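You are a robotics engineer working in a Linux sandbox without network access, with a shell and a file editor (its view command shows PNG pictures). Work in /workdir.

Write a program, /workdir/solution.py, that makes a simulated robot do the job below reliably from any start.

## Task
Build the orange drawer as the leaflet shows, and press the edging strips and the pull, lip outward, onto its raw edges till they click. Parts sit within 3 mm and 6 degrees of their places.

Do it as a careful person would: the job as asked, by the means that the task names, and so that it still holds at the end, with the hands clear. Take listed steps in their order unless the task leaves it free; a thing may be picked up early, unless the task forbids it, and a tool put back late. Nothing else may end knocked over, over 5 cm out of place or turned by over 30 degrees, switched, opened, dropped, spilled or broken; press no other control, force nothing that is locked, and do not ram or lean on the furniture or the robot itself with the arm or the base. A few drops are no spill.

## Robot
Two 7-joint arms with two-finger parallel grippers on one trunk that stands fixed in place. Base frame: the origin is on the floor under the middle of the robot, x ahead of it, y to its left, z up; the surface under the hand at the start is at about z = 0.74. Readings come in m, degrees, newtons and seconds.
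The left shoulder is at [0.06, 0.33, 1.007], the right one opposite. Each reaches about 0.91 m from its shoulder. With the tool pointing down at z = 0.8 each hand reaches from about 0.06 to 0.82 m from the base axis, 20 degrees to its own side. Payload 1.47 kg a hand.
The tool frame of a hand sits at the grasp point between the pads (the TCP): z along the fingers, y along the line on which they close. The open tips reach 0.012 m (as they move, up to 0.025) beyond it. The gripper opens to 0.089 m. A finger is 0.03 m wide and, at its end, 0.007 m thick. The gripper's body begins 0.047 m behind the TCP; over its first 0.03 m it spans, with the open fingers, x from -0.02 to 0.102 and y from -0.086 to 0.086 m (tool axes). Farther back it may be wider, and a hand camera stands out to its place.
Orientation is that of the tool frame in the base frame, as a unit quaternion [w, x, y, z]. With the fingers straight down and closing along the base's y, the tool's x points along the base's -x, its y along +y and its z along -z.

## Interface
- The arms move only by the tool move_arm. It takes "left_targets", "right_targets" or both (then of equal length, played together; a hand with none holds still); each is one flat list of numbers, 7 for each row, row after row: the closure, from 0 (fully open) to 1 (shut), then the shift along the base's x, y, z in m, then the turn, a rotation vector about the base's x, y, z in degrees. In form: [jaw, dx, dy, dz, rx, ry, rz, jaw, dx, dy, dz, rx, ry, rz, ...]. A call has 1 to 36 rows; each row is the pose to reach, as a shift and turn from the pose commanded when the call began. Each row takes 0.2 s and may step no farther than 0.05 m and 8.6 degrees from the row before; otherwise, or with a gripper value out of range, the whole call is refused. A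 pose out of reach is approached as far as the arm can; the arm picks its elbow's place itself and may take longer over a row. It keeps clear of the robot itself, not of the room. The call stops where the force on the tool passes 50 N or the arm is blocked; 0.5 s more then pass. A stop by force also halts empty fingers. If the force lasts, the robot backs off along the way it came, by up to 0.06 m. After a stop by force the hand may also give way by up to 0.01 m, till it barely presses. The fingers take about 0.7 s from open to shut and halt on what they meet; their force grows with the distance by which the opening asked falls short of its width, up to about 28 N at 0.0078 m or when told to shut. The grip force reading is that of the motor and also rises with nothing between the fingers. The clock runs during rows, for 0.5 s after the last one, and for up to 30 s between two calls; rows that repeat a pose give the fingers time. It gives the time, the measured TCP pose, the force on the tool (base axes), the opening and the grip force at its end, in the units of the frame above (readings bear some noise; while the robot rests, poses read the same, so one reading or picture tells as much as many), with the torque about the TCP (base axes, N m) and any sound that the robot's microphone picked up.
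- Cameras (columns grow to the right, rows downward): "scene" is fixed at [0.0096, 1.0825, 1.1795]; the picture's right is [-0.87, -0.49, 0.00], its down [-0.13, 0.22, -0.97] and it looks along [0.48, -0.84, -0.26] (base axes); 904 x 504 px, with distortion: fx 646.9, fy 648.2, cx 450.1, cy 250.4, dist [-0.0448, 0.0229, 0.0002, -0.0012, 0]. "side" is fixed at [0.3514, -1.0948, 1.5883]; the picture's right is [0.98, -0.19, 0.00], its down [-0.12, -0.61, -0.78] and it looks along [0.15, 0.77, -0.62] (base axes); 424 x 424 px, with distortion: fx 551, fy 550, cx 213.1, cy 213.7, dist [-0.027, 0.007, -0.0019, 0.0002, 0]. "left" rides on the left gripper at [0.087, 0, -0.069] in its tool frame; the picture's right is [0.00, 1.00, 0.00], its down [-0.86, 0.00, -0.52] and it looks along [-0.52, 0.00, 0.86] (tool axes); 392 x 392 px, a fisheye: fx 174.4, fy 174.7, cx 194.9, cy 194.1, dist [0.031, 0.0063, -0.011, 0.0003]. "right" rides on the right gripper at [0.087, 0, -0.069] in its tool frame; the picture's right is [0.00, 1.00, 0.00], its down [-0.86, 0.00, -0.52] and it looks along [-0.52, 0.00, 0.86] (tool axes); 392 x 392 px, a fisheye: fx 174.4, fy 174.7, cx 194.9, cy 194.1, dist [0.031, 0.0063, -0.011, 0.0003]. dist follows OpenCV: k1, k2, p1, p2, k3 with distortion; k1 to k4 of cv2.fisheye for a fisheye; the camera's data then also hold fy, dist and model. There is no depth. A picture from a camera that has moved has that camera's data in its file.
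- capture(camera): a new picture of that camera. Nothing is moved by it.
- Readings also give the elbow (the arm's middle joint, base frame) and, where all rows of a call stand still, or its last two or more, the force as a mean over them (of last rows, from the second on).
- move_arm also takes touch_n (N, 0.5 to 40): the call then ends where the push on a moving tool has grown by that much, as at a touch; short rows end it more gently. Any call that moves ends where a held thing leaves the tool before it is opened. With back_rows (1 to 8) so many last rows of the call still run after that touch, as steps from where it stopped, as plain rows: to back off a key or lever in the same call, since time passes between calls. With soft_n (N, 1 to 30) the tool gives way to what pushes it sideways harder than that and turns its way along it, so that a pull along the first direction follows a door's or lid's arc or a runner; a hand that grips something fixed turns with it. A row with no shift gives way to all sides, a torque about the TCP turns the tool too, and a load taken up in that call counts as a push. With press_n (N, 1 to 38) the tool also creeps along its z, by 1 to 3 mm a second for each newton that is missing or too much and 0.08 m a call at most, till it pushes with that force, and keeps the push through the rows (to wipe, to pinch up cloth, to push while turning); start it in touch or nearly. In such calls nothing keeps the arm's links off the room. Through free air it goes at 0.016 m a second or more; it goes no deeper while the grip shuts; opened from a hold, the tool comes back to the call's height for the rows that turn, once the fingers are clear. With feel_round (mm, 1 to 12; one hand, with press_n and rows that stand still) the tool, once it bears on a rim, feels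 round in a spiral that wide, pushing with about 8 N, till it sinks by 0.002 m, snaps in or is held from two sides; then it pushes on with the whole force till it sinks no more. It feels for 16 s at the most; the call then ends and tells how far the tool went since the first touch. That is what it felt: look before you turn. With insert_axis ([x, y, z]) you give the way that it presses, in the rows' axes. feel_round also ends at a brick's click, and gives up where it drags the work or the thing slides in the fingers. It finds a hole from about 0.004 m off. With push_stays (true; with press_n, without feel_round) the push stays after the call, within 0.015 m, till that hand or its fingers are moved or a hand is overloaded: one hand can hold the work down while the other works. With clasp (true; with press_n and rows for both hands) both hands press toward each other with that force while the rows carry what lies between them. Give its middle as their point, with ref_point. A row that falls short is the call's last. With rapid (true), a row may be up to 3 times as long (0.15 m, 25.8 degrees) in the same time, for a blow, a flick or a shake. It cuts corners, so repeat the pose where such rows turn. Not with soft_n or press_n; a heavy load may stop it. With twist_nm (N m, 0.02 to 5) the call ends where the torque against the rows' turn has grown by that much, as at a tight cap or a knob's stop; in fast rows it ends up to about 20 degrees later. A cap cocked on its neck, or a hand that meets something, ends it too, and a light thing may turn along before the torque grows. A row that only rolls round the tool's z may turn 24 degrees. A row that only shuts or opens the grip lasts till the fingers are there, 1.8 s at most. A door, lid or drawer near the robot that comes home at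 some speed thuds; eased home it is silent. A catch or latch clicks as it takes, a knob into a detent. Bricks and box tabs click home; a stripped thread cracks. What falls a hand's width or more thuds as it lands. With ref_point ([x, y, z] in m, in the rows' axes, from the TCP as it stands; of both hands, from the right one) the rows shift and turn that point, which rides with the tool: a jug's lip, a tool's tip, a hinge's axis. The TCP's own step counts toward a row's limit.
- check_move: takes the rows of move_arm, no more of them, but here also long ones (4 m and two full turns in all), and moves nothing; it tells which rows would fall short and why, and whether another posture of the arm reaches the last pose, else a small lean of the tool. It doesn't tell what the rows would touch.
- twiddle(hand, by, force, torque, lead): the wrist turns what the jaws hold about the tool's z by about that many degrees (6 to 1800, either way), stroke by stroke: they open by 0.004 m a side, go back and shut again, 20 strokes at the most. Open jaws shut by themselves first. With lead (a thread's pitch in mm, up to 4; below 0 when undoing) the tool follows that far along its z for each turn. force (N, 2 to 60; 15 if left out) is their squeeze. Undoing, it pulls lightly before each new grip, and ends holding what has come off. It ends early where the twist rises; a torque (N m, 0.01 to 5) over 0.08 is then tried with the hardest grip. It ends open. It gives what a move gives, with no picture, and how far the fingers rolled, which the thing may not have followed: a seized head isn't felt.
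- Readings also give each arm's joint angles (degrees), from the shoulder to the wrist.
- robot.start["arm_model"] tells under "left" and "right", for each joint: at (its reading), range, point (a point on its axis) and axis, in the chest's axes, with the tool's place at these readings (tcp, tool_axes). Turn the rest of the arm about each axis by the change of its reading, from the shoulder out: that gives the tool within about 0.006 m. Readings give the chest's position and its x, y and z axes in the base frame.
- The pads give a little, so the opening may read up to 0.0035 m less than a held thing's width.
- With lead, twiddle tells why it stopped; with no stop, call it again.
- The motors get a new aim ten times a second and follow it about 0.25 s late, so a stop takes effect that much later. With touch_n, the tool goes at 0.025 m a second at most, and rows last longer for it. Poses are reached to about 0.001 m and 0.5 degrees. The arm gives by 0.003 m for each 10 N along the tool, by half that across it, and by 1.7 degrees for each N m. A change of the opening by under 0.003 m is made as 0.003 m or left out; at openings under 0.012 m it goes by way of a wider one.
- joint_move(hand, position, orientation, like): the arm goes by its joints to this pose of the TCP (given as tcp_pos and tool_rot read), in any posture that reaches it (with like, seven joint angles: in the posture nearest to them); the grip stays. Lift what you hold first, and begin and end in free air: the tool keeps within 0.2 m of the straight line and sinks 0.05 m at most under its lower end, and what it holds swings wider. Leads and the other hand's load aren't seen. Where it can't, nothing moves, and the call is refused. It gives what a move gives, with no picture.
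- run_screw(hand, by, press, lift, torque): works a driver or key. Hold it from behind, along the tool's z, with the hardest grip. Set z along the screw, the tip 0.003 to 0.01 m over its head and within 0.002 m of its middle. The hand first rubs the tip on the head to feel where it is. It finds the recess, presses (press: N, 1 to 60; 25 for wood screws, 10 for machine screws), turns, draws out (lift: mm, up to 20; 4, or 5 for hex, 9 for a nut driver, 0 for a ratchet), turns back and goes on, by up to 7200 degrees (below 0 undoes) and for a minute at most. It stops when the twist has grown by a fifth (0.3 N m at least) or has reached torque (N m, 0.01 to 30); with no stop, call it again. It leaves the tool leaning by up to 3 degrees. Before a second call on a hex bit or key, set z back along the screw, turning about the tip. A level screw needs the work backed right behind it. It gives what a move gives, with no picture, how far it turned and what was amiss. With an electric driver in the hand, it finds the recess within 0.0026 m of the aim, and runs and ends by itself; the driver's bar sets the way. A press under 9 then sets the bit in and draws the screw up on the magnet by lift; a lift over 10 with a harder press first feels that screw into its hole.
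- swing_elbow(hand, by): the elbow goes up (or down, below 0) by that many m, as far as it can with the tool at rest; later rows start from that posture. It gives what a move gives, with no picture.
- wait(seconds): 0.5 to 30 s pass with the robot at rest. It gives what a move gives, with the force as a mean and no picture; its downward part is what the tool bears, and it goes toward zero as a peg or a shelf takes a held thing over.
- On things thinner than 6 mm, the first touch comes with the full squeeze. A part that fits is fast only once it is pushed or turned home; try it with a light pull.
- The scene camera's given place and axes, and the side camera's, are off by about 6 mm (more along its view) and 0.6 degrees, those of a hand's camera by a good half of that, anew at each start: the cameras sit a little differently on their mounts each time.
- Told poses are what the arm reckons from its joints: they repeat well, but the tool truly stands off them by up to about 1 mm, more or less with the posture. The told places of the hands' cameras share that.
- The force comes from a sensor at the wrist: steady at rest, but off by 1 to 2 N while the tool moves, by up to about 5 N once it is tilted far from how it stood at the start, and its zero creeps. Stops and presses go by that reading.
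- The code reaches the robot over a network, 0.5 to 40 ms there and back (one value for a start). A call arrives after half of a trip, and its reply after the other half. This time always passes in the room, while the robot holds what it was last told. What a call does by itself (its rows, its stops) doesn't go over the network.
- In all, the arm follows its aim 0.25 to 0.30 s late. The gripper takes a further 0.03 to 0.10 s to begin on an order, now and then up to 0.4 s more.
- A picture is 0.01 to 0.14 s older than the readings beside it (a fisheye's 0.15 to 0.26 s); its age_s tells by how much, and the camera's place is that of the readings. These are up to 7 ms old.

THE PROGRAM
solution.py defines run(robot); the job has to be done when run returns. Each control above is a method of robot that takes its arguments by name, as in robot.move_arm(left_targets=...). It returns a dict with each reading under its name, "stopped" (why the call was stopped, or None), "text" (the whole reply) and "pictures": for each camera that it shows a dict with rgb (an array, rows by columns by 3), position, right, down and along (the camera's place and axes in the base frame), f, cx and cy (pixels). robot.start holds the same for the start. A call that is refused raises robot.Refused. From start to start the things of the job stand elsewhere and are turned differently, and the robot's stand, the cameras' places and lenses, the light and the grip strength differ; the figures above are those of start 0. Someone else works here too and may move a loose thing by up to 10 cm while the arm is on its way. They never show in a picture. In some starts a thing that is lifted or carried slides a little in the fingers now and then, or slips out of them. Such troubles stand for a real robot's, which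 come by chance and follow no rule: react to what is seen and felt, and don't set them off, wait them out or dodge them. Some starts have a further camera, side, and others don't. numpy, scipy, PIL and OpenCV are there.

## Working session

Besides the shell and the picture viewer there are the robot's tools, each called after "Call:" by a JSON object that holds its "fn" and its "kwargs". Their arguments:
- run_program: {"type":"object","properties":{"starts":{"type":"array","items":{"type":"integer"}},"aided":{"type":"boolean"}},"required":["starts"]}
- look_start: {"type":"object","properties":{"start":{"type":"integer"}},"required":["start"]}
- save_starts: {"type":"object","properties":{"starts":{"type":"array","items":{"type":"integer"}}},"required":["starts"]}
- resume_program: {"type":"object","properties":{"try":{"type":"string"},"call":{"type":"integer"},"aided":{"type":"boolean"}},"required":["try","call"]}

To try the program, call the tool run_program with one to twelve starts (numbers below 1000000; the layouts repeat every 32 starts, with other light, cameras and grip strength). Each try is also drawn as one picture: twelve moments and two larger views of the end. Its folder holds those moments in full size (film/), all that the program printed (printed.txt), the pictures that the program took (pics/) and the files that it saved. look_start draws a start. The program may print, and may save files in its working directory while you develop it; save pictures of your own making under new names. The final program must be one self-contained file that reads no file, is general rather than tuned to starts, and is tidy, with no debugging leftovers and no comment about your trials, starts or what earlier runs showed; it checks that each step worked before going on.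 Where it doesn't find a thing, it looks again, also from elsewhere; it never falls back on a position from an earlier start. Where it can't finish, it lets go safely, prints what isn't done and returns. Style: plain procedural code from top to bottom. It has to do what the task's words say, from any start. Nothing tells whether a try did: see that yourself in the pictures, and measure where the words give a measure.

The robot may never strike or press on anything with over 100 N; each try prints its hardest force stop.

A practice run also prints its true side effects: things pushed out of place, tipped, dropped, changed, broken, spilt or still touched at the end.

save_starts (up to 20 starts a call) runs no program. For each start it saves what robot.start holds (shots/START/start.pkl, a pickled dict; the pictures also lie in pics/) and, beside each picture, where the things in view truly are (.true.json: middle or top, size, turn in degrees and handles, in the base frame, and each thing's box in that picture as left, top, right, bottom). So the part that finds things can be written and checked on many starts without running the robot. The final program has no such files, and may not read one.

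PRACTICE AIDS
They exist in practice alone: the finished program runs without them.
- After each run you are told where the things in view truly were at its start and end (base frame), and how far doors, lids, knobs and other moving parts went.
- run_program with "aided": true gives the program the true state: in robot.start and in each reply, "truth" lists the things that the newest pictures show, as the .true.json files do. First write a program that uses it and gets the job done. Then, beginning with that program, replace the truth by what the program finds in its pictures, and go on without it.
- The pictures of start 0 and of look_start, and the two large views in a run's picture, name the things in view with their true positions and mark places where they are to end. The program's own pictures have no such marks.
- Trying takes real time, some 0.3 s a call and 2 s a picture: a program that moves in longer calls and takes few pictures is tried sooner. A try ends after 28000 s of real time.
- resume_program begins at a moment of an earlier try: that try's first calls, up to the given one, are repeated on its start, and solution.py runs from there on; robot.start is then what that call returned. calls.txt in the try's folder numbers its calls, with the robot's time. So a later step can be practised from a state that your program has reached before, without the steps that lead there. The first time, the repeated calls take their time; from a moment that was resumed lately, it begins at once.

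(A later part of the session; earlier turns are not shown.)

```bash
cd /workdir && cat src/c_vision.py src/d_search.py
```

```text
# ---------------------------------------------------------------- measuring in pictures

def snap(hand):
    """A picture of a hand's camera, as brightness and two colour differences."""
    data = listen(cell.robot.capture(camera=hand))['pictures'][hand]
    half = opening(hand) * 500
    fingers = [box(34, 16, tip_length(opening(hand)) * 1000 + 1, -70, y=s * (half + 7.5)) for s in (-1, 1)]
    knuckles = [box(36, 45, -18, -70, y=s * (half + 24)) for s in (-1, 1)]
    mix = np.array([[0.33, 1, -0.5], [0.34, 0, 1], [0.33, -1, -0.5]], np.float32)
    mix[:, 1:] -= mix[:, :1] * cell.tint[hand]
    picture = SimpleNamespace(
        hand=hand, tool=tool(hand), image=data['rgb'].astype(np.float32) @ mix,
        gripper=fingers + knuckles + [box(76, 150, -48, -200)],
        focal=np.array([data['f'], data['fy']]), centre=np.array([data['cx'], data['cy']]), dist=data['dist'])
    log_picture(picture, data)  # DEV
    return picture


def eye(picture):
    return picture.tool @ LENS @ cell.mount[picture.hand]


def project(picture, points):
    local = apply(inv(eye(picture)), points)
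    radius = np.hypot(local[..., 0], local[..., 1]) + 1e-12
    angle = np.minimum(np.arctan2(radius, local[..., 2]), 1.3)
    scale = angle * np.polyval([*picture.dist[::-1], 1], angle ** 2) / radius
    return local[..., :2] * scale[..., None] * picture.focal + picture.centre


def colours(picture, points):
    pixels = project(picture, points).astype(np.float32)
    samples = cv2.remap(picture.image, pixels.reshape(1, -1, 2), None, cv2.INTER_LINEAR)
    return samples.reshape(*pixels.shape[:-1], 3)


def visible(picture, points, blockers):
    """Which points lie inside the picture and behind neither the gripper nor the blockers."""
    origin = eye(picture)[:3, 3]
    seen = np.linalg.norm(project(picture, points) - picture.centre, axis=-1) < picture.image.shape[0] / 2 - 7
    points = points + unit(origin - points) * 0.0004
    for pose, boxes in [(picture.tool, picture.gripper), *blockers]:
        start = apply(inv(pose), origin)
        rays = (points - origin) @ pose[:3, :3] + 1e-12
        for low, high in boxes:
            a, b = (low - start) / rays, (high - start) / rays
            enter, leave = np.minimum(a, b).max(-1), np.maximum(a, b).min(-1)
            seen &= (enter >= leave) | (enter >= 1) | (leave <= 0)
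    return seen


def dowel_outlines(origin):
    """Edge pieces on the dowels' outlines, as they are seen from a point."""
    rays = unit(DOWELS + [0, 0, 0.006] - origin)[:, None]
    sideways = unit(np.cross(rays, [0, 0, 1.0]))
    angles = np.radians([0, 0, 50, 90, 130, 180, 180, 230, 270, 310])[:, None]
    outward = sideways * np.cos(angles) + np.cross(rays, sideways) * np.sin(angles)
    rings = unit(outward * [1, 1, 0])[:, :, None] * DOWEL_RINGS[:, :1] + DOWEL_RINGS[:, 1:] * [0, 0, 1]
    outermost = (rings * outward[:, :, None]).sum(-1).argmax(-1)
    points = np.take_along_axis(rings, outermost[..., None, None], 2)[:, :, 0]
    points[:, [0, 1, 5, 6], 2] = [0.003, 0.008, 0.003, 0.008]
    return (DOWELS[:, None] + points).reshape(-1, 3), np.cross(outward, rays).reshape(-1, 3) * 0.0007


def edges_in_view(picture, model, pose, blockers):
    """The model's edge pieces that the picture can show, with their normals in the picture."""
    origin = eye(picture)[:3, 3]
    pieces = [(pose @ place, *EDGES[kind]) for kind, place in model]
    if model[0][0] == 'bottom':
        pieces.append((pose, *dowel_outlines(apply(inv(pose), origin))))
    middles = np.concatenate([apply(place, points) for place, points, _ in pieces])
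    halves = np.concatenate([spans @ place[:3, :3].T for place, _, spans in pieces])
    spans = project(picture, middles + halves) - project(picture, middles - halves)
    keep = visible(picture, middles, solids_of(model, pose) + list(blockers))
    keep &= np.linalg.norm(spans, axis=1) > 0.6
    middles, halves, spans = middles[keep], halves[keep], spans[keep]
    pixels, tangents = project(picture, middles), unit(spans)
    normals = tangents @ [[0, 1], [-1, 0]]
    # Of two edges that run together in the picture, only the nearer one is measured.
    apart = abs(pixels @ normals.T - (pixels * normals).sum(1))
    along = abs(pixels @ tangents.T - (pixels * tangents).sum(1))
    depth = np.linalg.norm(np.cross(middles - origin, unit(halves)), axis=1)
    keep = ~((apart < 2) & (along < 0.6 * np.linalg.norm(spans, axis=1)) & (abs(tangents @ tangents.T) > 0.95)
             & (depth[:, None] > depth + 0.003)).any(1)
    return middles[keep], halves[keep], normals[keep]


def scan_edges(picture, model, pose, axes, reach, blockers):
    """For each edge piece in view: where it lies, how its picture moves with the model (pixels for
    each mm and degree about the axes), and the places and strengths of the steps in colour across it."""
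    middles, halves, normals = edges_in_view(picture, model, pose, blockers)
    across = np.arange(-reach - 1, reach + 1.01, 0.5)
    profile = np.zeros((0, len(across), 3))
    if len(middles):
        pixels = project(picture, middles[:, None] + np.linspace(-0.86, 0.86, 7)[:, None] * halves[:, None])
        grid = (pixels[:, :, None] + across[:, None] * normals[:, None, None]).astype(np.float32)
        samples = cv2.remap(picture.image, grid.reshape(len(middles), -1, 2), None, cv2.INTER_CUBIC)
        profile = samples.reshape(len(middles), 7, len(across), 3).mean(1)
    slope = np.linalg.norm(profile[:, 2:] - profile[:, :-2], axis=-1)
    before, here, after = slope[:, :-2], slope[:, 1:-1], slope[:, 2:]
    peak = (here >= before) & (here > after)
    places = across[2:-2] + peak * 0.25 * (before - after) / np.minimum(before - 2 * here + after, -1e-6)
    contrast = here / (profile[:, 2:-2, 0] + 30)
    pixels = project(picture, middles)
    shifts = np.stack([((project(picture, middles + axis * 1e-5) - pixels) * normals).sum(1) * 100
                       for axis in axes[:3, :3].T], axis=1)
    turns = np.cross(apply(inv(axes), middles), shifts) * np.radians(1000)
    return (apply(inv(pose), middles), halves @ pose[:3, :3], np.c_[shifts, turns], places,
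            peak * contrast ** 2 / (contrast ** 2 + 0.05 ** 2))


def match(places, strengths, expected, blur):
    """Each edge piece's miss from its likeliest step in colour, and the weight of that step."""
    weights = strengths * np.exp(-0.5 * ((places - expected[:, None]) / blur) ** 2)
    best = (np.arange(len(places)), weights.argmax(1))
    return places[best] - expected, weights[best]


def coarse_change(gains, strengths, spread):
    """Search a few axes at a time for the change that lays most edges on steps in colour."""
    soft = np.pad(cv2.GaussianBlur(cv2.dilate(strengths, np.ones((1, 3))), (5, 1), 0), ((0, 0), (1, 1)))
    middle, change = soft.shape[1] // 2, np.zeros(6)
    for group in ([1, 5], [0], [2, 4], [1, 3], [0]):
        trials = np.tile(change, (21 ** len(group), 1))
        trials[:, group] = np.array(list(product(np.linspace(-2.5, 2.5, 21), repeat=len(group)))) * spread[group]
        columns = np.clip(np.rint(trials @ gains.T * 2).astype(int) + middle, 0, 2 * middle)
        scores = soft[np.arange(len(soft)), columns].sum(1) - 0.1 * ((trials / spread) ** 2).sum(1)
        change = trials[scores.argmax()]
    return change


def fit(pictures, model, guess, spread, reaches=(8, 3, 2), blockers=(), axes=None):
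    """Lay a model's edges on those in the pictures. spread tells how far off the guess may be,
    in mm and degrees, along and about the axes (the guess's level frame unless given)."""
    axes = level(guess) if axes is None else axes
    spread, total = np.array(spread, float), np.zeros(6)
    for reach in reaches:
        scans = [scan_edges(p, model, nudge(axes, total) @ guess, axes, reach, blockers) for p in pictures]
        middles, halves, gains, places, strengths = (np.concatenate(column) for column in zip(*scans))
        change = coarse_change(gains, strengths, spread) if reach > 4 and len(gains) else np.zeros(6)
        for blur in min(reach, 3) * np.array([0.45, 0.4, 0.3, 0.3]):
            misses, weights = match(places, strengths, gains @ change, blur)
            firmness = gains.T @ (gains * weights[:, None]) / 0.16 + np.diag(spread ** -2)
            change += np.linalg.solve(firmness, gains.T @ (weights * misses) / 0.16 - (total + change) / spread ** 2)
        total += change
    weights = match(places, strengths, gains @ change, 0.8)[1]
    ends = (abs(halves[:, 0]) < 1e-5) & (abs(middles[:, 0]) > SIZE[model[0][0]][0] / 2 - 0.003)
    return SimpleNamespace(pose=nudge(axes, total) @ guess, change=total, firmness=firmness,
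                           score=weights.sum() / (len(weights) + 3), merit=(weights - 0.45).sum(),
                           ends=weights[ends].sum() / (ends.sum() + 0.5))


def viewpoint(hand, x, y, height, yaw=0, pitch=25):
    """The tool pose that puts the camera this high over a point of the table, or as near to that
    as the leaflet and the hand's own shoulder allow."""
    camera = flat(min(x, cell.turning_x + 0.15), y, TABLE + height, yaw)
    pose = camera @ DOWN @ frame(turn=(0, pitch, 0)) @ frame(-CAMERA)
    while stretch(hand, pose) < 0.19 or apply(pose, (0, 0, -0.25))[0] < 0.17:
        pose[0, 3] += 0.01
    return leaned(hand, pose, CAMERA)


def look_from(hand, pose):
    park(OTHER[hand])
    if not cell.held[hand]:
        cell.jaw[hand] = OPEN
    travel(hand, pose)
    return snap(hand)


def calibrate(hand):
    """Find how the camera sits on the hand, and its colour cast, from views all round the drawer's bottom."""
    x, y = cell.drawer[:2, 3]
    ahead = bearing(cell.drawer[:3, 3] - SHOULDER[hand])
    pictures = []
    for turn, height, pitch, out in ((-95, 0.25, 20, 0), (-90, 0.19, 0, 0.04), (0, 0.2, 15, 0.03),
                                     (0, 0.27, 30, 0), (90, 0.19, 0, 0.04), (95, 0.25, 20, 0)):
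        spot = apply(flat(x - 0.02, y, 0, ahead + turn), (out, 0, 0))
        pictures.append(look_from(hand, viewpoint(hand, *spot[:2], height, ahead + turn, pitch)))
    model, wobble = alone('bottom'), np.diag(np.array([0.5, 0.5, 0.5, 0.1, 0.1, 0.1]) ** 2)
    for spread, reach in (((5, 5, 3, 0.3, 0.3, 1), 14), ((2, 2, 2, 0.5, 0.5, 0.5), 5), ((3, 3, 3, 1, 1, 1), 3)):
        prior = np.array([4, 4, 5, 0.4, 0.4, 0.4, 50, 50, 0.3, 0.05, 0.05, 10]) ** -2.0
        so_far = np.r_[offset(np.eye(4), cell.mount[hand]), np.zeros(6)]
        firmness, pull, used = np.diag(prior), -prior * so_far, 0
        for picture in pictures:
            seen = fit([picture], model, cell.drawer, spread, (reach, 3, 2))
            if seen.score > 0.45:
                by_mount = [offset(seen.pose, nudge(eye(picture), step) @ seen.pose) * 100 for step in np.eye(6) / 100]
                gains = np.c_[-np.array(by_mount).T, np.eye(6)]
                trust = inv(inv(seen.firmness) + wobble)
                firmness += gains.T @ trust @ gains
                pull += gains.T @ trust @ offset(cell.drawer, seen.pose)
                used += 1
        change = np.linalg.solve(firmness, pull)
        cell.mount[hand] = cell.mount[hand] @ nudge(np.eye(4), change[:6])
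        cell.drawer = cell.drawer @ flat(*change[6:8] / 1000, 0, change[11])
    plain = apply(cell.drawer, list(product((-0.06, 0, 0.06), (-0.05, 0, 0.05), [0])))
    grey = np.concatenate([colours(picture, plain) for picture in pictures])
    cell.tint[hand] += np.median(grey[:, 1:] / (grey[:, :1] + 1), axis=0)
    log('mount', hand, offset(np.eye(4), cell.mount[hand]), offset(np.eye(4), cell.drawer), used)  # DEV
    if used < 4:
        raise RuntimeError('the bottom is not where it was seen')
# ---------------------------------------------------------------- finding parts

GRID = 0.002
WORK_AREA = np.array([[0.1, -0.62], [1.02, 0.7]])
TOP_LOOK = {'pull': 'grey', 'long strip': 'red', 'short strip': 'red'}
FACE_LOOK = {'back': 'grey', 'side': 'grey', 'front': 'red'}


def likeness(colour, look):
    """How much colours look like raw wood, like the red parts or like the grey ones."""
    brightness = np.maximum(colour[..., 0], 0) + 10
    warm, green = colour[..., 1] / brightness, colour[..., 2] / brightness
    if look == 'wood':
        return np.log(brightness) + 2 * green + np.clip(warm, 0, 0.27) * 1.6
    if look == 'red':
        return np.minimum(0.3 * warm - 5 * green, 0.7)
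    return 0.2 * np.log(brightness) - 3 * np.clip(abs(warm - 0.04), 0.03, 0.16)


def top_view(pictures, look, height, area):
    """A map of the likeness in a level plane, in which only what lies in that plane is sharp."""
    size = np.ceil((area[1] - area[0]) / GRID / 4).astype(int)
    x, y = (area[0, a] + (np.arange(size[a]) * 4 + 1.5) * GRID for a in range(2))
    points = np.stack([*np.meshgrid(x, y), np.full(size[::-1], height)], axis=-1)
    total, weights = 0, 1e-9
    for picture in pictures:
        weight = visible(picture, points, []) / np.linalg.norm(points - eye(picture)[:3, 3], axis=-1) ** 4
        coarse = np.dstack([project(picture, points), weight]).astype(np.float32)
        fine = cv2.resize(coarse, None, fx=4, fy=4)
        total += fine[..., 2] * cv2.remap(likeness(picture.image, look), fine[..., 0], fine[..., 1], cv2.INTER_LINEAR)
        weights += fine[..., 2]
    usual = np.median((total / weights)[weights >= np.mean(weights)])
    return (total + 4 * usual) / (weights + 4)


def rectangles(view, area, length, width, count):
    """The places (contrast, x, y, yaw) where a rectangle stands out most from all that borders on it."""
    def mean(image, along, across):
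        return cv2.blur(image, (int(along / GRID / 2) * 2 + 1, int(across / GRID / 2) * 2 + 1))

    def either(image, distance, axis, choose):
        return choose(*(np.roll(image, way * round(distance / GRID), axis) for way in (-1, 1)))

    found, middle, usual = [], np.array(view.shape[::-1]) / 2, float(np.median(view))
    for yaw in range(0, 180, 3):
        turn = flat(0, 0, 0, yaw)[:2, :2]
        half = abs(turn.T) @ middle
        back = np.c_[turn, middle - turn @ half]
        turned = cv2.warpAffine(view, back, (2 * half).astype(int), flags=cv2.WARP_INVERSE_MAP | cv2.INTER_LINEAR,
                                borderValue=usual)
        stripe, patch = mean(turned, length, 0.004), mean(turned, 0.012, width - 0.003)
        inner = cv2.erode(mean(patch, 0.03, 0), np.ones((1, int((length - 0.04) / GRID) | 1)))
        flanks = inner - either(stripe, width / 2 + 0.005, 0, np.maximum)
        ends = np.minimum(inner, either(patch, length / 2 - 0.008, 1, np.minimum))
        ends -= either(patch, length / 2 + 0.008, 1, np.maximum)
        contrast = 0.8 * np.minimum(flanks, ends) + 0.1 * (flanks + ends)
        for _ in range(count):
            _, best, _, (column, row) = cv2.minMaxLoc(contrast)
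            found.append((best, *(area[0] + back @ [column, row, 1] * GRID), yaw))
            contrast[max(0, row - 8):row + 9, max(0, column - 30):column + 31] = -9
    return found


def obstacles(but=None):
    """The solids of the drawer and of the known loose parts."""
    return solids_of(cell.built, cell.drawer) + [(part.pose, SOLIDS[part.kind]) for part in cell.loose if part is not but]


def to_middle(kind):
    return frame((0, 0, -0.006 if kind in STRIPS else -SIZE[kind][2] / 2))


def taken(kind, pose):
    """Whether a known part already lies where this one would."""
    spine = apply(pose @ to_middle(kind), np.linspace(-0.45, 0.45, 19)[:, None] * [SIZE[kind][0], 0, 0])
    return np.mean(distances(spine, obstacles()) < min(SIZE[kind][1] / 4, 0.003)) > 0.4


def sightings(pictures, kind, area, fallen, count):
    """Rough poses at which the pictures may show such a part, the likeliest first."""
    length, width, height = SIZE[kind]
    rests = np.arange(0, 0.08, 0.012) if fallen else (-0.002, 0.012) if kind in STRIPS else (0, 0.006)
    postures = [(0, TOP_LOOK.get(kind, 'wood'), width, height)]
    if fallen and kind not in STRIPS:
        postures.append((90, FACE_LOOK.get(kind, 'wood'), height, width))
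    found = []
    for (roll, look, across, tall), rest in product(postures, rests):
        view = top_view(pictures, look, TABLE + rest + tall, area)
        for contrast, x, y, yaw in rectangles(view, area, length, across, count + 4):
            found.append((contrast, x, y, TABLE + rest + tall / 2, yaw, roll))
    best = []
    for contrast, x, y, z, yaw, roll in sorted(found, reverse=True):
        if len(best) < count and all(np.hypot(*(other.pose[:2, 3] - (x, y))) > 0.022 for other in best):
            pose = flat(x, y, z, yaw) @ rolled(roll) @ frame((0, 0, height / 2))
            if not taken(kind, pose):
                best.append(SimpleNamespace(kind=kind, pose=pose, contrast=contrast, fallen=fallen))
    return best


def nearest(pictures, pose, count):
    """The pictures that show a place from closest by."""
    points = apply(pose, [(x, 0, 0) for x in (-0.06, 0, 0.06)])
    showing = [picture for picture in pictures if visible(picture, points, []).sum() > 1]
    return sorted(showing, key=lambda picture: np.linalg.norm((eye(picture) - pose)[:3, 3]))[:count] or pictures[:1]


def unrest(kind, pose):
    """How unlikely it is that a part has come to rest in this pose."""
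    stable = (0, 16, 44, 90, 180) if kind == 'pull' else (0, 45, 90, 180) if kind in STRIPS else (0, 90, 180)
    sunk = TABLE - apply(pose, corners(SOLIDS[kind]))[:, 2].min()
    return np.clip(abs(abs(roll_of(pose)) - np.array(stable)).min() - 4, 0, 8) + max(0, sunk - 0.002) * 3000


def refine(pictures, part):
    """Lay a part's edges on those in the pictures in each way that it may lie, and keep the best."""
    kind, middle, blockers = part.kind, to_middle(part.kind), obstacles(part)
    tumbled = part.fallen or kind in STRIPS
    spread = (2, 2, 3, 2, 2.5, 1) if tumbled else (2, 1.5, 3, 0.3, 1.5, 1)
    guesses = [part.pose @ middle @ rolled(roll) @ flat(0, 0, 0, turn) @ inv(middle)
               for roll in range(0, 360, 15 if tumbled else 360) for turn in (0, 180)[:1 + (kind in ONE_WAY)]]
    fits = [fit(pictures, alone(kind), guess, spread, (8, 3, 2), blockers, level(part.pose @ middle)) for guess in guesses]
    best = max(fits, key=lambda seen: seen.merit - unrest(kind, seen.pose))
    part.pose, part.score, part.ends = best.pose, best.score, best.ends
    part.margin = dev_margin(kind, best, fits)  # DEV


def missing(kind):
    """How many parts of a kind are still needed but not known."""
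    known = [name for name, _ in cell.built] + [part.kind for part in [*cell.loose, *cell.held.values()] if part]
    return len(dict(STEPS)[kind]) - known.count(kind)


def find_parts(pictures, kind, area, fallen):
    """Add the missing parts of a kind that the pictures show to the known ones."""
    candidates = sightings(pictures, kind, area, fallen, missing(kind) + (5 if fallen else 2))
    for part in candidates:
        refine(nearest(pictures, part.pose, 5), part)
    least = 0.05 if kind == 'pull' or fallen and kind not in STRIPS else 0.18
    for part in sorted(candidates, key=lambda part: -part.score - 0.5 * part.ends - part.contrast):
        plausible = part.score > 0.48 and part.ends > 0.25 and part.contrast > least
        if plausible and missing(kind) and not taken(kind, part.pose):
            cell.loose.append(part)
    log_candidates(kind, candidates)  # DEV


def survey(shift):
    """Pictures of the whole table, each hand taking those of its own side."""
    x, y = cell.turning_x + shift, cell.drawer[1, 3]
    stations = ((-0.17, 0.14), (-0.02, 0.14), (0.13, 0.14), (0.13, 0.34), (-0.02, 0.34), (-0.17, 0.34))
    return [look_from(hand, viewpoint(hand, x + ahead, y + (aside - shift) * SIDE[hand], 0.27))
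            for hand in HANDS for ahead, aside in stations]


def nearer_hand(pose):
    return 'left' if pose[1, 3] > 0 else 'right'


def look_around(hand, pose):
    x, y = pose[:2, 3]
    stations = ((0, 0), (0.12, -0.1), (0.12, 0.1), (-0.12, 0.1), (-0.12, -0.1))
    return [look_from(hand, viewpoint(hand, x + ahead, y + aside, 0.23)) for ahead, aside in stations]


def search(kind):
    """Look for the missing parts of a kind round where one was last seen, and then all over the table."""
    if missing(kind) and kind in cell.last_seen:
        last = cell.last_seen[kind]
        find_parts(look_around(nearer_hand(last), last), kind, last[:2, 3] + [[-0.26], [0.26]], fallen=True)
    for shift in (0.04, -0.06):
        if missing(kind):
            cell.views = survey(shift)
            find_parts(cell.views, kind, WORK_AREA, fallen=True)


def examine(hand, part):
    """Look at a part from both of its sides and from above, to see how it lies."""
    above = min((level(part.pose), level(part.pose) @ HALF_TURN), key=lambda pose: abs(wrist_turn(hand, pose @ DOWN)))
    pictures = [look_from(hand, viewpoint(hand, *apply(above, (0.05, aside, 0))[:2], 0.19, bearing(above[:3, 0]), 0))
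                for aside in (-0.2, -0.09, 0.09, 0.2, 0)]
    refine(pictures, part)
    log(' examined', part.kind, part.score, part.ends, 'roll', roll_of(part.pose), 'margin', part.margin)  # DEV
    return pictures


def bare(pictures, points):
    """Whether the pictures show the blue table top under each of these points."""
    points = np.c_[points[:, :2], np.full(len(points), TABLE)]
    blue, total = 0, 1
    for picture in pictures:
        colour = colours(picture, points)
        weight = visible(picture, points, []) / np.linalg.norm(points - eye(picture)[:3, 3], axis=1) ** 4
        blue, total = blue + weight * (colour[:, 1] < -0.03 * colour[:, 0]), total + weight
    return blue / total > 0.3


def find_drawer(pictures, guesses=()):
    """Find the drawer by its FRONT label or from the guesses. Returns whether the pictures show it."""
    height = TABLE + SIZE['bottom'][2]
    labels = []
    for _, x, y, yaw in sorted(rectangles(top_view(pictures, 'red', height, WORK_AREA), WORK_AREA, 0.05, 0.014, 4))[::-1]:
        if len(labels) < 5 and all(np.hypot(*(label[:2, 3] - (x, y))) > 0.03 for label in labels):
            labels.append(flat(x, y, height, yaw))
    guesses = [*guesses] + [label @ flat(0, 0, 0, turn + error) @ frame((0, 0.078, 0))
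                            for label in labels for turn in (0, 180) for error in (-8, 0, 8)]
    fits = [fit(pictures, cell.built, guess, (4, 4, 2, 0.3, 0.3, 2), (14, 5, 2)) for guess in guesses]
    best = max(fits, key=lambda seen: seen.score)
    log('drawer', offset(np.eye(4), best.pose), np.array([seen.score for seen in fits[:12]]))  # DEV
    if best.score > 0.5:
        cell.drawer = flat(*best.pose[:2, 3], height, bearing(best.pose[:3, 0]))
    return best.score > 0.5
```

```bash
cd /workdir && cat src/e_grip.py
```

```text
# ---------------------------------------------------------------- taking hold of parts

FINGER_SHAPE = np.array([[0, 0], [0, 7], [15, 14], [30, 15], [45, 20], [58, 38], [72, 65]]) / 1000
RACK_HEIGHT = 0.021


def grasp(kind, way, roll, along):
    """A grip across a part. way (1 or -1) tells toward which end the camera stands; along counts
    toward that end, and roll about that direction, with 0 for a grip from the part's top."""
    turned = flat(0, 0, 0, 90 - 90 * way) @ rolled(roll)
    between = [solid for solid in SOLIDS[kind] if solid[0, 0] - 0.018 < way * along < solid[1, 0] + 0.018]
    points = apply(inv(turned), corners(between))
    low, high = points.min(0), points.max(0)
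    width = high[1] - low[1]
    deepest = 0.028 if kind in WALLS else 0.0065 if kind in STRIPS and roll == 0 else 0.018
    depth = min(high[2] - low[2] - 0.0015, deepest)
    pose = turned @ frame((along, (low[1] + high[1]) / 2, high[2] + tip_length(width) - depth)) @ DOWN
    return SimpleNamespace(pose=pose, width=width, depth=depth, roll=roll, along=along, way=way)


def usual_along(kind):
    """Near the middle of a part, with one of its ends still in the camera's view."""
    return max(0, SIZE[kind][0] / 2 - 0.106)


def end_along(kind):
    return min(SIZE[kind][0] / 2 - 0.015, 0.075)


def hold_of(part):
    """How the finger tips stand on a held part, in the terms of grasp."""
    way = 1 if part.grip[0, 0] > 0 else -1
    tips = flat(0, 0, 0, 90 - 90 * way) @ inv(part.grip) @ frame((0, 0, TIP)) @ DOWN
    return SimpleNamespace(way=way, roll=bearing([tips[2, 2], -tips[1, 2]]), pitch=np.degrees(np.arcsin(tips[0, 2])),
                           along=tips[0, 3], depth=-tips[2, 3])


def hand_points(width):
    """Points on the outside of the fingers at this opening, and under the camera."""
    fingers = [(x, side * (width / 2 + out), tip_length(width) - up)
               for up, out in FINGER_SHAPE for side in (-1, 1) for x in (-0.016, 0, 0.016)]
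    return np.array(fingers + [(x, y, -0.055) for x in (0.075, 0.1) for y in (-0.015, 0.015)])


def ways_to_sit(kind, place):
    return [place] if kind in ONE_WAY else [place, place @ HALF_TURN]


def grasp_choices(part):
    """Grips from as nearly above as the part allows: from its top if that is up, else by an end."""
    kind, choices = part.kind, []
    for way in (1, -1):
        upright = -way * roll_of(part.pose)
        roll = 90 * round(upright / 90)
        if kind in STRIPS and abs(upright - roll) > (30 if roll == 0 else 22):
            roll = upright
        usual, end = usual_along(kind), end_along(kind)
        for along in (usual, usual - 0.018, usual + 0.018, usual + 0.035, end, -end, 1.3 * end, -1.3 * end):
            if abs(along) < SIZE[kind][0] / 2 - 0.01:
                choices.append(grasp(kind, way, roll, along))
    return choices


def plan_pick(hand, part, place, pictures):
    """The grip, and the tool pose and opening for it, with most room round the fingers and least trouble later."""
    kind, others, plans = part.kind, obstacles(part), []
    for grip, gap in product(grasp_choices(part), (0.008, 0.004)):
        pivot = (0, 0, tip_length(grip.width) - grip.depth / 2)
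        ideal = part.pose @ grip.pose
        slant = roll_of(ideal @ DOWN)
        goal = leaned(hand, nudge(ideal @ frame(pivot), [0, 0, 0, np.clip(slant, -28, 28) - slant, 0, 0]) @ ideal, pivot)
        askew = offset(ideal, goal)[3:]
        width = min(OPEN, grip.width + 2 * gap + np.radians(abs(askew)) @ [grip.depth, 0, 0.03])
        points = apply(goal, hand_points(width))
        lowest = min(points[:, 2].min(), apply(goal, hand_points(grip.width))[:, 2].min())
        lift = max(0, TABLE + 0.001 - lowest)
        cost = 0.25 * np.linalg.norm(askew) + 3 * lift / grip.depth - 100 * gap
        cost += 2500 * max(0, 0.005 - distances(points, others).min())
        if lowest < TABLE + RACK_HEIGHT:
            cost += 6 * np.mean(~bare(pictures, points[:12]))
        cost += 8 * sum(np.linalg.norm((goal - failed)[:2, 3]) < 0.012 for failed in cell.blocked)
        cost += (wrist_turn(hand, goal) / 110) ** 4
        if grip.roll == 0:
            cost += 40 * abs(grip.along - usual_along(kind)) + 3 * (not end_in_view(kind, grip.along))
            cost += min((wrist_turn(hand, cell.drawer @ seat @ grip.pose) / 110) ** 4 for seat in ways_to_sit(kind, place))
        else:
            cost += 40 * abs(abs(grip.along) - end_along(kind)) + 1.5 * (hands_apart(hand, grip.roll, 0) is None)
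        held = inv(nudge(grip.pose @ frame(pivot), [0, 0, -1000 * lift, 0, askew[1], 0]) @ grip.pose)
        plans.append(SimpleNamespace(cost=cost, grip=grip, goal=raised(goal, lift), width=width, held=held,
                                     start=frame(-ideal[:3, 2] * (grip.depth + 0.012)) @ raised(goal, lift)))
    return min(plans, key=lambda plan: plan.cost)


def forget(part):
    cell.loose = [other for other in cell.loose if other is not part]
    cell.last_seen[part.kind] = part.pose


def shut_on(hand, width):
    """Shut the fingers. Returns whether they hold something of about this width."""
    set_jaw(hand, 0)
    log(' gripped', opening(hand) * 1000, 'of', width * 1000, force(hand), cell.reading[hand + '_torque'])  # DEV
    return max(0.002, width - 0.006) < opening(hand) < width + 0.004


def pick(hand, part, place):
    """Take a loose part and lift it, having checked that it still lies as it did."""
    kind = part.kind
    pictures = examine(hand, part) if part.fallen or kind in STRIPS else []
    park(OTHER[hand])
    plan = plan_pick(hand, part, place, pictures or cell.views)
    cell.jaw[hand] = plan.width
    travel(hand, plan.start)
    picture = snap(hand)
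    seen = fit([picture], alone(kind), part.pose, (2, 2, 0.5, 0.1, 0.2, 1), (12, 3, 2), obstacles(part))
    log('pick', hand, kind, seen.score, seen.ends, seen.change, 'roll', plan.grip.roll, 'along', plan.grip.along * 1000, 'cost', plan.cost)  # DEV
    if seen.score < 0.42 or seen.ends < 0.15:
        forget(part)
        raise RuntimeError(f'the {kind} is no longer where it was seen')
    shift = seen.pose @ inv(part.pose) if not pictures or abs(seen.change[:2]).max() > 2 else np.eye(4)
    part.pose, goal = shift @ part.pose, shift @ plan.goal
    if move(hand, leaned(hand, shift @ plan.start), 0.02, touch_n=8):
        move(hand, goal, 0.004, touch_n=6)
    short = np.linalg.norm((tool(hand) - goal)[:3, 3])
    forget(part)
    if short > max(0.0025, 0.35 * plan.grip.depth) or not shut_on(hand, plan.grip.width):
        cell.blocked.append(goal)
        set_jaw(hand, plan.width)
        back_off(hand, 0.04)
        raise RuntimeError(f'the fingers did not get round the {kind}')
    part.grip, part.width = frame((0, 0, offset(tool(hand), goal)[2] / 1000)) @ plan.held, plan.grip.width
    cell.held[hand] = part
    move(hand, leaned(hand, raised(cell.aim[hand], 0.025)), 0.01)


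def measure_grip(hand, pictures, blockers=()):
    """See how the part sits in the fingers, in which it may have slid or swung."""
    part, axes = cell.held[hand], pictures[0].tool @ frame((0, 0, TIP - 0.01))
    spread = (2, 1.5, 1.5, 2, 1, 0.7) if len(pictures) > 1 else (2, 0.7, 1, 0.1, 1, 0.4)
    expected = pictures[0].tool @ part.grip

    def best_from(pose, changes):
        fits = [fit(pictures, alone(part.kind), nudge(axes, change) @ pose, spread, (12, 3, 2), blockers, axes)
                for change in changes]
        return max(fits, key=lambda seen: seen.merit - min(2, 0.3 * np.linalg.norm(offset(expected, seen.pose))))

    seen = best_from(expected, [(0, 0, down, 0, swing, 0) for down in range(-5, 25, 5) for swing in range(-15, 16, 5)])
    seen = best_from(seen.pose, [(along, 0, 0, 0, 0, 0) for along in range(-24, 25, 8)])
    log(' held', seen.score, seen.ends, offset(axes, seen.pose @ inv(expected) @ axes))  # DEV
    if seen.score < 0.35:
        raise RuntimeError(f'the {part.kind} does not sit in the fingers as it should')
    part.grip = inv(pictures[0].tool) @ seen.pose


def end_in_view(kind, along):
    return 0.045 < SIZE[kind][0] / 2 - along < 0.122


def reaches(hand, kind, place, grip):
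    return any(stretch(hand, raised(cell.drawer @ seat @ inv(grip), 0.06)) < REACH + 0.004
               for seat in ways_to_sit(kind, place))


def ready(hand, place):
    """Whether the hand can set its part in place as it holds it now."""
    part = cell.held[hand]
    hold = hold_of(part)
    return (abs(hold.roll) < 10 and abs(hold.pitch) < (22 if part.kind in WALLS else 8)
            and hold.depth > (0.003 if part.kind in STRIPS else 0.007)
            and end_in_view(part.kind, hold.along) and reaches(hand, part.kind, place, part.grip))


def hands_apart(giver, giver_roll, taker_roll):
    """The angle between two hands that hold one part at these rolls; None where they can't meet so."""
    angle = SIDE[giver] * (taker_roll - giver_roll) % 360
    return angle if 68 < angle < 202 else None


def hand_over(giver, place):
    """Pass the part to the other hand, which takes it by its top if it can, and else so that the
    first hand can take it back that way. Returns the hand that holds it."""
    taker, part = OTHER[giver], cell.held[giver]
    kind, hold = part.kind, hold_of(part)
    final = grasp(kind, hold.way, 0, usual_along(kind))
    grips = [final] * reaches(taker, kind, place, inv(final.pose))
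    grips += [grasp(kind, hold.way, SIDE[giver] * roll, end * end_along(kind)) for roll in (180, 90, 270) for end in (-1, 1)]
    grip = next(grip for grip in grips if hands_apart(giver, hold.roll, grip.roll) and abs(grip.along - hold.along) > 0.042)
    roll = -SIDE[giver] * hands_apart(giver, hold.roll, grip.roll) / 2 - hold.roll
    meeting = frame((max(0.42, cell.turning_x - 0.05), 0, TABLE + 0.21)) @ rolled(roll) @ flat(0, 0, 0, 90 - 90 * hold.way)
    meeting = meeting @ inv(to_middle(kind))
    log('hand over', giver, kind, np.array([hold.roll, hold.pitch, hold.along * 1000, hold.depth * 1000]), 'to', grip.roll, grip.along * 1000)  # DEV
    park(taker)
    cell.jaw[taker] = min(OPEN, grip.width + 0.024)
    if not (travel(giver, meeting @ inv(part.grip)) and travel(taker, meeting @ grip.pose @ frame((0, 0, -0.06)))):
        raise RuntimeError('the hands could not meet')
    for distance in (grip.depth + 0.012, 0):
        pictures = [snap(giver), snap(taker)]
        measure_grip(giver, pictures, [(picture.tool, picture.gripper) for picture in pictures])
        if not move(taker, tool(giver) @ part.grip @ grip.pose @ frame((0, 0, -distance)), 0.005, touch_n=4):
            back_off(taker, 0.06)
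            raise RuntimeError(f'the second hand met the {kind} too soon')
    if not shut_on(taker, grip.width):
        set_jaw(taker, grip.width + 0.024)
        back_off(taker, 0.06)
        raise RuntimeError(f'the second hand did not get hold of the {kind}')
    cell.held[giver], cell.held[taker] = None, part
    set_jaw(giver, min(OPEN, part.width + 0.024))
    part.grip, part.width = inv(grip.pose), grip.width
    back_off(giver, 0.06)
    park(giver)
    return taker


def free_spot(hand, kind):
    """The nearest place within easy reach, beside the drawer's lane, where the table is bare."""
    length = SIZE[kind][0] + 0.03
    patch = np.array(list(product(np.linspace(-length / 2, length / 2, 17), np.linspace(-0.04, 0.04, 7), [0.01])))
    spots = [flat(x, y, TABLE, yaw) for x in np.arange(0.3, cell.turning_x + 0.12, 0.02)
             for y in np.arange(-0.6, 0.7, 0.02) for yaw in (0, 90)]
    spots = [spot for spot in spots if 0.25 < stretch(hand, raised(spot, 0.1) @ DOWN) < REACH - 0.01]
    for spot in sorted(spots, key=lambda spot: np.linalg.norm((spot - tool(hand))[:2, 3])):
        points = apply(spot, patch)
        if (abs(points[:, 1] - cell.drawer[1, 3]).min() > 0.14 and distances(points, obstacles()).min() > 0.015
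                and bare(cell.views, points).all()):
            return spot
    return None


def put_down(hand):
    """Set the held part down on a free spot, or else where it was taken from."""
    part = cell.held[hand]
    spot = free_spot(hand, part.kind)
    spot = level(part.pose) if spot is None else spot
    pose = spot @ frame(turn=(0, hold_of(part).pitch, 0)) @ DOWN
    pose = min((pose, spot @ HALF_TURN @ inv(spot) @ pose), key=lambda pose: abs(wrist_turn(hand, pose)))
    points = apply(pose @ part.grip, corners(SOLIDS[part.kind]))
    pose = frame((*(spot[:2, 3] - points[:, :2].mean(0)), TABLE - points[:, 2].min())) @ pose
    log('put down', part.kind, offset(np.eye(4), spot))  # DEV
    park(OTHER[hand])
    travel(hand, pose)
    if move(hand, leaned(hand, raised(pose, 0.008)), 0.01, touch_n=4):
        move(hand, leaned(hand, raised(pose, -0.01)), 0.0015, touch_n=2.5)
    move(hand, raised(cell.aim[hand], (tool(hand) - cell.aim[hand])[2, 3]))
    part.pose, part.fallen, cell.held[hand] = tool(hand) @ part.grip, True, None
    cell.loose.append(part)
    set_jaw(hand, opening(hand) + 0.016)
    back_off(hand, 0.04)
```

```bash
cd /workdir && cat src/f_build.py src/z_dev.py; cat lg.sh sm.sh
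```

```text
# ---------------------------------------------------------------- building

# For each part, heights above its seat: where it is lined up, where it first meets its guides,
# and where it is surely in them. Then the force that takes it home.
WAY_IN = {kind: (0.016, 0.011, 0.006, 28) for kind in WALLS}
WAY_IN.update({kind: (0.02, 0.007, 0.002, 30) for kind in STRIPS})
WAY_IN.update({'long divider': (0.062, 0.05, 0.043, 10), 'short divider': (0.064, 0.038, 0.014, 10)})
DOWNWARD = [0, 0, -1]


def usual_hand(kind):
    return 'left' if kind in WALLS or kind == 'pull' else 'right'


def locate_drawer():
    """Find the drawer, looking from farther and farther round if need be."""
    x, y = cell.drawer[:2, 3]
    guesses = [cell.drawer @ flat(0, 0, 0, turn) for turn in range(-24, 25, 8)]
    for ahead, aside in ((0, 0), (0.1, 0.05), (-0.1, -0.05), (0, 0.22), (0, -0.22)):
        hand = 'left' if y + aside > 0.15 else 'right'
        pictures = [look_from(hand, viewpoint(hand, x + ahead + dx, y + aside + dy, 0.33, 20))
                    for dx, dy in ((-0.1, -0.02), (0, 0.07), (0.08, -0.05))]
        if find_drawer(pictures, guesses):
            return
    raise RuntimeError("the drawer's bottom is nowhere to be seen")


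def distance_to_drag():
    """How much nearer the bottom has to lie for upright hands to reach all its places, as far as the table goes."""
    def farthest(shift):
        return max(stretch(usual_hand(kind), frame((-shift, 0, 0.07)) @ cell.drawer @ place @ DOWN)
                   for kind, places in STEPS for place in places)

    shift = 0
    while farthest(shift) > REACH - 0.003:
        ahead = cell.drawer[:3, 3] + [(-shift - 0.06, y, 0) for y in np.linspace(-0.12, 0.12, 9)]
        if shift > 0.08 and bare(cell.views, ahead).mean() < 0.3:
            break
        shift += 0.005
    return shift


def bring_near():
    """Draw the bottom within reach by one of its dowels, having cleared its way."""
    shift = distance_to_drag()
    if shift < 0.008:
        return
    lane = [(frame((-way, 0, 0)) @ cell.drawer, [box(212, 172, 80, -20)]) for way in np.arange(0.01, shift + 0.01, 0.01)]
    for part in list(cell.loose):
        spine = apply(part.pose, np.linspace(-0.5, 0.5, 11)[:, None] * [SIZE[part.kind][0], 0, 0])
        room = distances(spine, lane)
        if room.min() < 0.016 or room[5] < 0.03:
            hand = usual_hand(part.kind)
            pick(hand, part, dict(STEPS)[part.kind][0])
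            measure_grip(hand, [snap(hand)])
            put_down(hand)
    dowels = apply(cell.drawer, DOWELS)
    dowel = min(dowels, key=lambda point: abs(point[1] - cell.drawer[1, 3]) + 0.7 * point[0])
    hand = nearer_hand(frame(dowel))
    goal = flat(*dowel[:2], dowel[2] + TIP + 0.0025, 0) @ DOWN
    log('DRAG', shift * 1000, hand)  # DEV
    park(OTHER[hand])
    cell.jaw[hand] = 0.024
    travel(hand, goal)
    measure_drawer(snap(hand))
    move(hand, raised(goal, 0.02), 0.02)
    holds = move(hand, goal, 0.004, touch_n=6) and shut_on(hand, 0.008)
    dragged = holds and move(hand, frame((-shift, 0, 0)) @ goal, 0.008, touch_n=20)
    set_jaw(hand, 0.024)
    back_off(hand, 0.03)
    cell.drawer = frame((tool(hand) - goal)[:3, 3] * [1, 1, 0]) @ cell.drawer
    locate_drawer()
    if not dragged:
        raise RuntimeError('the bottom did not come along')


def measure_drawer(picture, blockers=()):
    seen = fit([picture], cell.built, cell.drawer, (2, 2, 0.7, 0.05, 0.05, 0.8), (10, 3, 2), blockers)
    log(' drawer', seen.score, seen.change[[0, 1, 2, 5]])  # DEV
    cell.drawer_lost = seen.score < 0.4
    if cell.drawer_lost:
        raise RuntimeError('the drawer is no longer where it was seen')
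    cell.drawer = level(seen.pose)


def seat_pose(hand, place):
    """The tool pose at which the held part sits in its place."""
    return cell.drawer @ place @ inv(cell.held[hand].grip)


def height_over_seat(hand, place):
    return (tool(hand) - seat_pose(hand, place))[2, 3]


def measure_both(hand):
    """See the held part and the drawer in one picture, so that the camera's errors cancel."""
    picture, part = snap(hand), cell.held[hand]
    measure_grip(hand, [picture], solids_of(cell.built, cell.drawer))
    measure_drawer(picture, solids_of(alone(part.kind), picture.tool @ part.grip))


def ease(hand):
    """Take the push off the hand."""
    move(hand, raised(cell.aim[hand], max(0, (tool(hand) - cell.aim[hand])[2, 3])))


def enter(hand, place):
    """Lower the held part into its guides, feeling for them if it bears. Returns whether it is in."""
    kind = cell.held[hand].kind
    lined_up, first_touch, within, _ = WAY_IN[kind]
    aside = frame((0, -0.002 * (kind in ('side', 'front')), 0))
    if not move(hand, raised(seat_pose(hand, aside @ place), lined_up), 0.01, touch_n=6):
        return False
    measure_both(hand)
    move(hand, raised(seat_pose(hand, place), lined_up - 0.002))
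    if abs(offset(raised(seat_pose(hand, place), lined_up - 0.002), tool(hand))[:3]).max() > 3:
        return False
    for _ in range(4):
        free = move(hand, raised(cell.aim[hand], within - height_over_seat(hand, place)), 0.002, touch_n=3)
        log(' entry', free, height_over_seat(hand, place) * 1000, offset(seat_pose(hand, place), tool(hand))[[0, 1, 5]])  # DEV
        if free or height_over_seat(hand, place) < within + 0.0025:
            return True
        follow(hand, [cell.aim[hand]] * 3, press_n=8, feel_round=2, insert_axis=DOWNWARD)
        measure_both(hand)
        log(' felt', height_over_seat(hand, place) * 1000, offset(seat_pose(hand, place), tool(hand))[[0, 1, 5]])  # DEV
        if np.linalg.norm((tool(hand) - seat_pose(hand, place))[:2, 3]) > 0.004:
            return False
        if height_over_seat(hand, place) < within + 0.0025:
            return True
    return False


def insert(hand, place):
    """Set the held part into its place and let go of it."""
    part = cell.held[hand]
    for _ in range(8):
        if not ready(hand, place):
            hand = hand_over(hand, place)
            continue
        place = min(ways_to_sit(part.kind, place), key=lambda way: abs(wrist_turn(hand, seat_pose(hand, way)))
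                    + 2e4 * max(0, stretch(hand, raised(seat_pose(hand, way), 0.06)) - REACH))
        park(OTHER[hand])
        travel(hand, seat_pose(hand, place))
        measure_both(hand)
        if ready(hand, place) and enter(hand, place):
            break
    else:
        raise RuntimeError(f'the {part.kind} does not go into its place')
    if height_over_seat(hand, place) > 0.01:
        move(hand, raised(cell.aim[hand], 0.003 - height_over_seat(hand, place)), 0.004, touch_n=12)
    move(hand, raised(cell.aim[hand], -0.012 - height_over_seat(hand, place)), 0.002, touch_n=WAY_IN[part.kind][3] - 4)
    log(' pushed', height_over_seat(hand, place) * 1000, cell.clicks)  # DEV
    ease(hand)
    cell.held[hand], cell.last_seen[part.kind] = None, cell.drawer @ place
    set_jaw(hand, opening(hand) + 0.012)
    back_off(hand, 0.04)
    return hand


def press(hand, point, push):
    """Press on a point of the drawer with the shut fingers. Returns how high it then stands."""
    goal = min((cell.drawer @ point @ flat(0, 0, TIP, turn) @ DOWN for turn in (0, 180)),
               key=lambda pose: abs(wrist_turn(hand, pose)))
    goal = leaned(hand, goal, (0, 0, TIP))
    tips = list(product((-0.01, 0.01), (-0.004, 0.004), [TIP]))
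    if abs(offset(goal, tool(hand))[3:]).max() > 25:
        travel(hand, goal)
    move(hand, leaned(hand, raised(goal, 0.028)))
    move(hand, raised(goal, -0.006), 0.004, touch_n=4)
    if cell.reading['stopped']:
        follow(hand, [cell.aim[hand]] * 6, press_n=push, insert_axis=DOWNWARD)
    height = apply(tool(hand), tips)[:, 2].min() - (cell.drawer @ point)[2, 3]
    move(hand, leaned(hand, raised(goal, 0.028)), 0.015)
    return height


def press_home(hand, kind, place, clicks):
    """Press a part down along its length, and feel whether it then stands at its height."""
    set_jaw(hand, 0)
    for push in (WAY_IN[kind][3], WAY_IN[kind][3] + 8):
        shares = (0, -0.3, 0.3) if kind in STRIPS else (-0.3, 0.3)
        heights = np.array([press(hand, place @ frame((share * SIZE[kind][0], 0, 0)), push) for share in shares])
        log('PRESSED', kind, heights * 1000, cell.clicks - clicks)  # DEV
        seated = abs(heights).max() < 0.0025
        if seated and (cell.clicks > clicks or kind not in STRIPS):
            return
    raise RuntimeError(f'the {kind} has not clicked' if seated else f'the {kind} does not sit in its place')


def add_part(kind, place):
    search(kind)
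    parts = [part for part in cell.loose if part.kind == kind]
    if not parts:
        raise RuntimeError(f'no {kind} is to be seen')
    part = min(parts, key=lambda part: np.linalg.norm((part.pose - cell.drawer)[:2, 3]) - part.fallen)
    hand = usual_hand(kind)
    if stretch(hand, raised(level(part.pose), TIP) @ DOWN) > REACH + 0.13:
        hand = nearer_hand(part.pose)
    pick(hand, part, place)
    clicks = cell.clicks
    press_home(insert(hand, place), kind, place, clicks)
    cell.built.append((kind, place))


def prepare():
    """Find the bottom, set up the cameras on it and find the loose parts."""
    locate_drawer()
    cell.turning_x = max(0.4, cell.drawer[0, 3] - 0.03)
    calibrate('right')
    calibrate('left')
    cell.views = survey(0)
    for kind in WALLS[::-1] + DIVIDERS + STRIPS:
        find_parts(cell.views, kind, WORK_AREA, fallen=False)


def empty_hands():
    for hand in HANDS:
        if cell.held[hand]:
            put_down(hand)


def persist(tries, step, *arguments):
    """Try a step till it works, starting afresh after each trouble. Returns whether it did."""
    for _ in range(tries):
        try:
            empty_hands()
            if cell.drawer_lost:
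                locate_drawer()
                cell.drawer_lost = False
            step(*arguments)
            return True
        except (RuntimeError, cell.robot.Refused) as trouble:
            print('Trouble:', trouble)
            log('TROUBLE', trouble)  # DEV
    return False


def clear_hands():
    for hand in HANDS:
        cell.jaw[hand] = OPEN
        park(hand)


def run(robot):
    vars(cell).update(
        robot=robot, reading=robot.start, clicks=0, turning_x=0.48,
        drawer=flat(0.52, 0, TABLE + SIZE['bottom'][2], 0), drawer_lost=False, built=alone('bottom'),
        loose=[], last_seen={}, blocked=[], views=[],
        jaw={hand: OPEN for hand in HANDS}, held={hand: None for hand in HANDS},
        mount={hand: np.eye(4) for hand in HANDS}, tint={hand: np.zeros(2) for hand in HANDS})
    cell.aim = {hand: tool(hand) for hand in HANDS}
    to_do = [(kind, place) for kind, places in STEPS for place in places]
    if persist(3, prepare):
        persist(4, bring_near)
        while to_do and persist(4, add_part, *to_do[0]):
            to_do.pop(0)
    cell.drawer_lost = False
    persist(3, clear_hands)
    print('Not done: ' + ', '.join(kind for kind, _ in to_do) if to_do else 'The drawer is built.')
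    log('END', len(to_do))  # DEV
import pickle, time, builtins
np.set_printoptions(precision=2, suppress=True, linewidth=200)
DEV = SimpleNamespace(pics=[], truth=[], calls=0, out=[], t0=time.time())
NAME = {'drawer bottom':'bottom','edge pull strip':'pull','long divider':'long divider','short divider':'short divider','long drawer back':'back','long edging strip':'long strip','short edging strip':'short strip','orange drawer front':'front','slotted drawer side':'side'}
def log(*a):
    with open('log.txt', 'a') as f: builtins.print(f'[{DEV.calls} p{len(DEV.pics)-1}]', *[round(float(x),2) if isinstance(x,(float,np.floating)) else x for x in a], file=f)
def log_call(hand, options):
    r = cell.reading
    extra = [l for l in r['text'].split('\n') if not l.startswith(('left_', 'right_', 'time_s', 'chest', 'left joints', 'right joints'))]
    if extra or options or r['stopped']:
        log('    call', hand, options, np.array(r[hand+'_tcp_pos'])*1000, r[hand+'_force'], r[hand+'_torque'], r[hand+'_grip_width']*1000, ' | '.join(extra).replace('the force on the tool changed by as much as was asked','TOUCH').replace("; the commanded pose now lies on the row's line, as far along as the tool got",''))
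def log_picture(p, data):
    d = dict(vars(p)); del d['image']; d.update(call=DEV.calls, joints=cell.reading[p.hand+'_joint angles'], truth=DEV.truth, mount=cell.mount[p.hand].copy(), state=pickle.dumps({k: v for k, v in vars(cell).items() if k not in ('robot', 'reading', 'views', 'free')}))
    DEV.pics.append(d)
def spy(robot):
    def wrapped(name):
        def call(**kw):
            DEV.calls += 1
            r = getattr(robot, name)(**kw)
            DEV.truth = r.get('truth') or DEV.truth
            return r
        return call
    DEV.truth = robot.start.get('truth', [])
    return SimpleNamespace(start=robot.start, Refused=robot.Refused, **{n: wrapped(n) for n in ('move_arm', 'capture', 'check_move', 'joint_move', 'wait', 'swing_elbow')})
def from_truth(tr):
    out = []
    for t in tr:
        k = NAME.get(t['name'])
        if not k: continue
        b = np.array(SOLIDS[k]); c = (b[:,0].min(0)+b[:,1].max(0))/2
        T = flat(*t['centre'], t['yaw']) @ frame(-c)
        if k == 'bottom': T[2,3] = .756
        out.append(SimpleNamespace(kind=k, pose=T, tilt=t['tilt']))
    return out
def log_truth(kind, pose):
    c = [p for p in from_truth(DEV.truth) if p.kind == kind]
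    if c:
        p = min(c, key=lambda p: np.linalg.norm(p.pose[:3,3]-pose[:3,3])); log('  truth', kind, offset(level(pose), p.pose)[[0,1,2,5]], 'tilt', p.tilt)
def dev_margin(kind, best, fits):
    alt = [s.merit - unrest(kind, s.pose) for s in fits if min(np.linalg.norm(offset(best.pose@h, s.pose)[3:]) for h in [np.eye(4)]+[HALF_TURN]*(kind not in ONE_WAY)) > 25]
    return round(best.merit - unrest(kind, best.pose) - max(alt)) if alt else ''
def log_candidates(kind, cs):
    log('found', kind, ' '.join(('+' if any(q is p for q in cell.loose) else '-') + '%.0f/%.0f/%.0f' % (p.contrast*100, p.score*100, p.ends*100) + ('(%.0f,%.0f,%.0f r%.0f m%s)' % (*p.pose[:3,3]*1000, roll_of(p.pose), p.margin) if any(q is p for q in cell.loose) or p.fallen else '') for p in cs))
real_run = run
def run(robot):
    try:
        real_run(spy(robot))
    finally:
        log('real time', time.time()-DEV.t0, 'cpu', time.process_time())
        pickle.dump(DEV.pics, open('pics.pkl', 'wb'))
        if hasattr(cell, 'free'): np.save('free.npy', cell.free)
#!/bin/bash
# lg.sh run_start  : compact log
cat /workdir/runs/$1/log.txt | sed -e 's/  */ /g' -e 's/\[ /[/g' -e "s/'insert_axis': \[0, 0, -1\]//" -e "s/'//g" -e 's/stopped in row [0-9]* ([a-z]* hand)//' -e 's/\. /. /g'
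#!/bin/bash
# sm.sh run : short summary of every start of a run
for d in /workdir/runs/$1_*; do b=$(basename $d); echo "== $b"; /workdir/lg.sh $b | grep -E "TROUBLE|END|DRAG|hand over|put down|UNWIND|SHORT${2:+|$2}" | cut -c1-${W:-110} | head -${N:-14}; done
```

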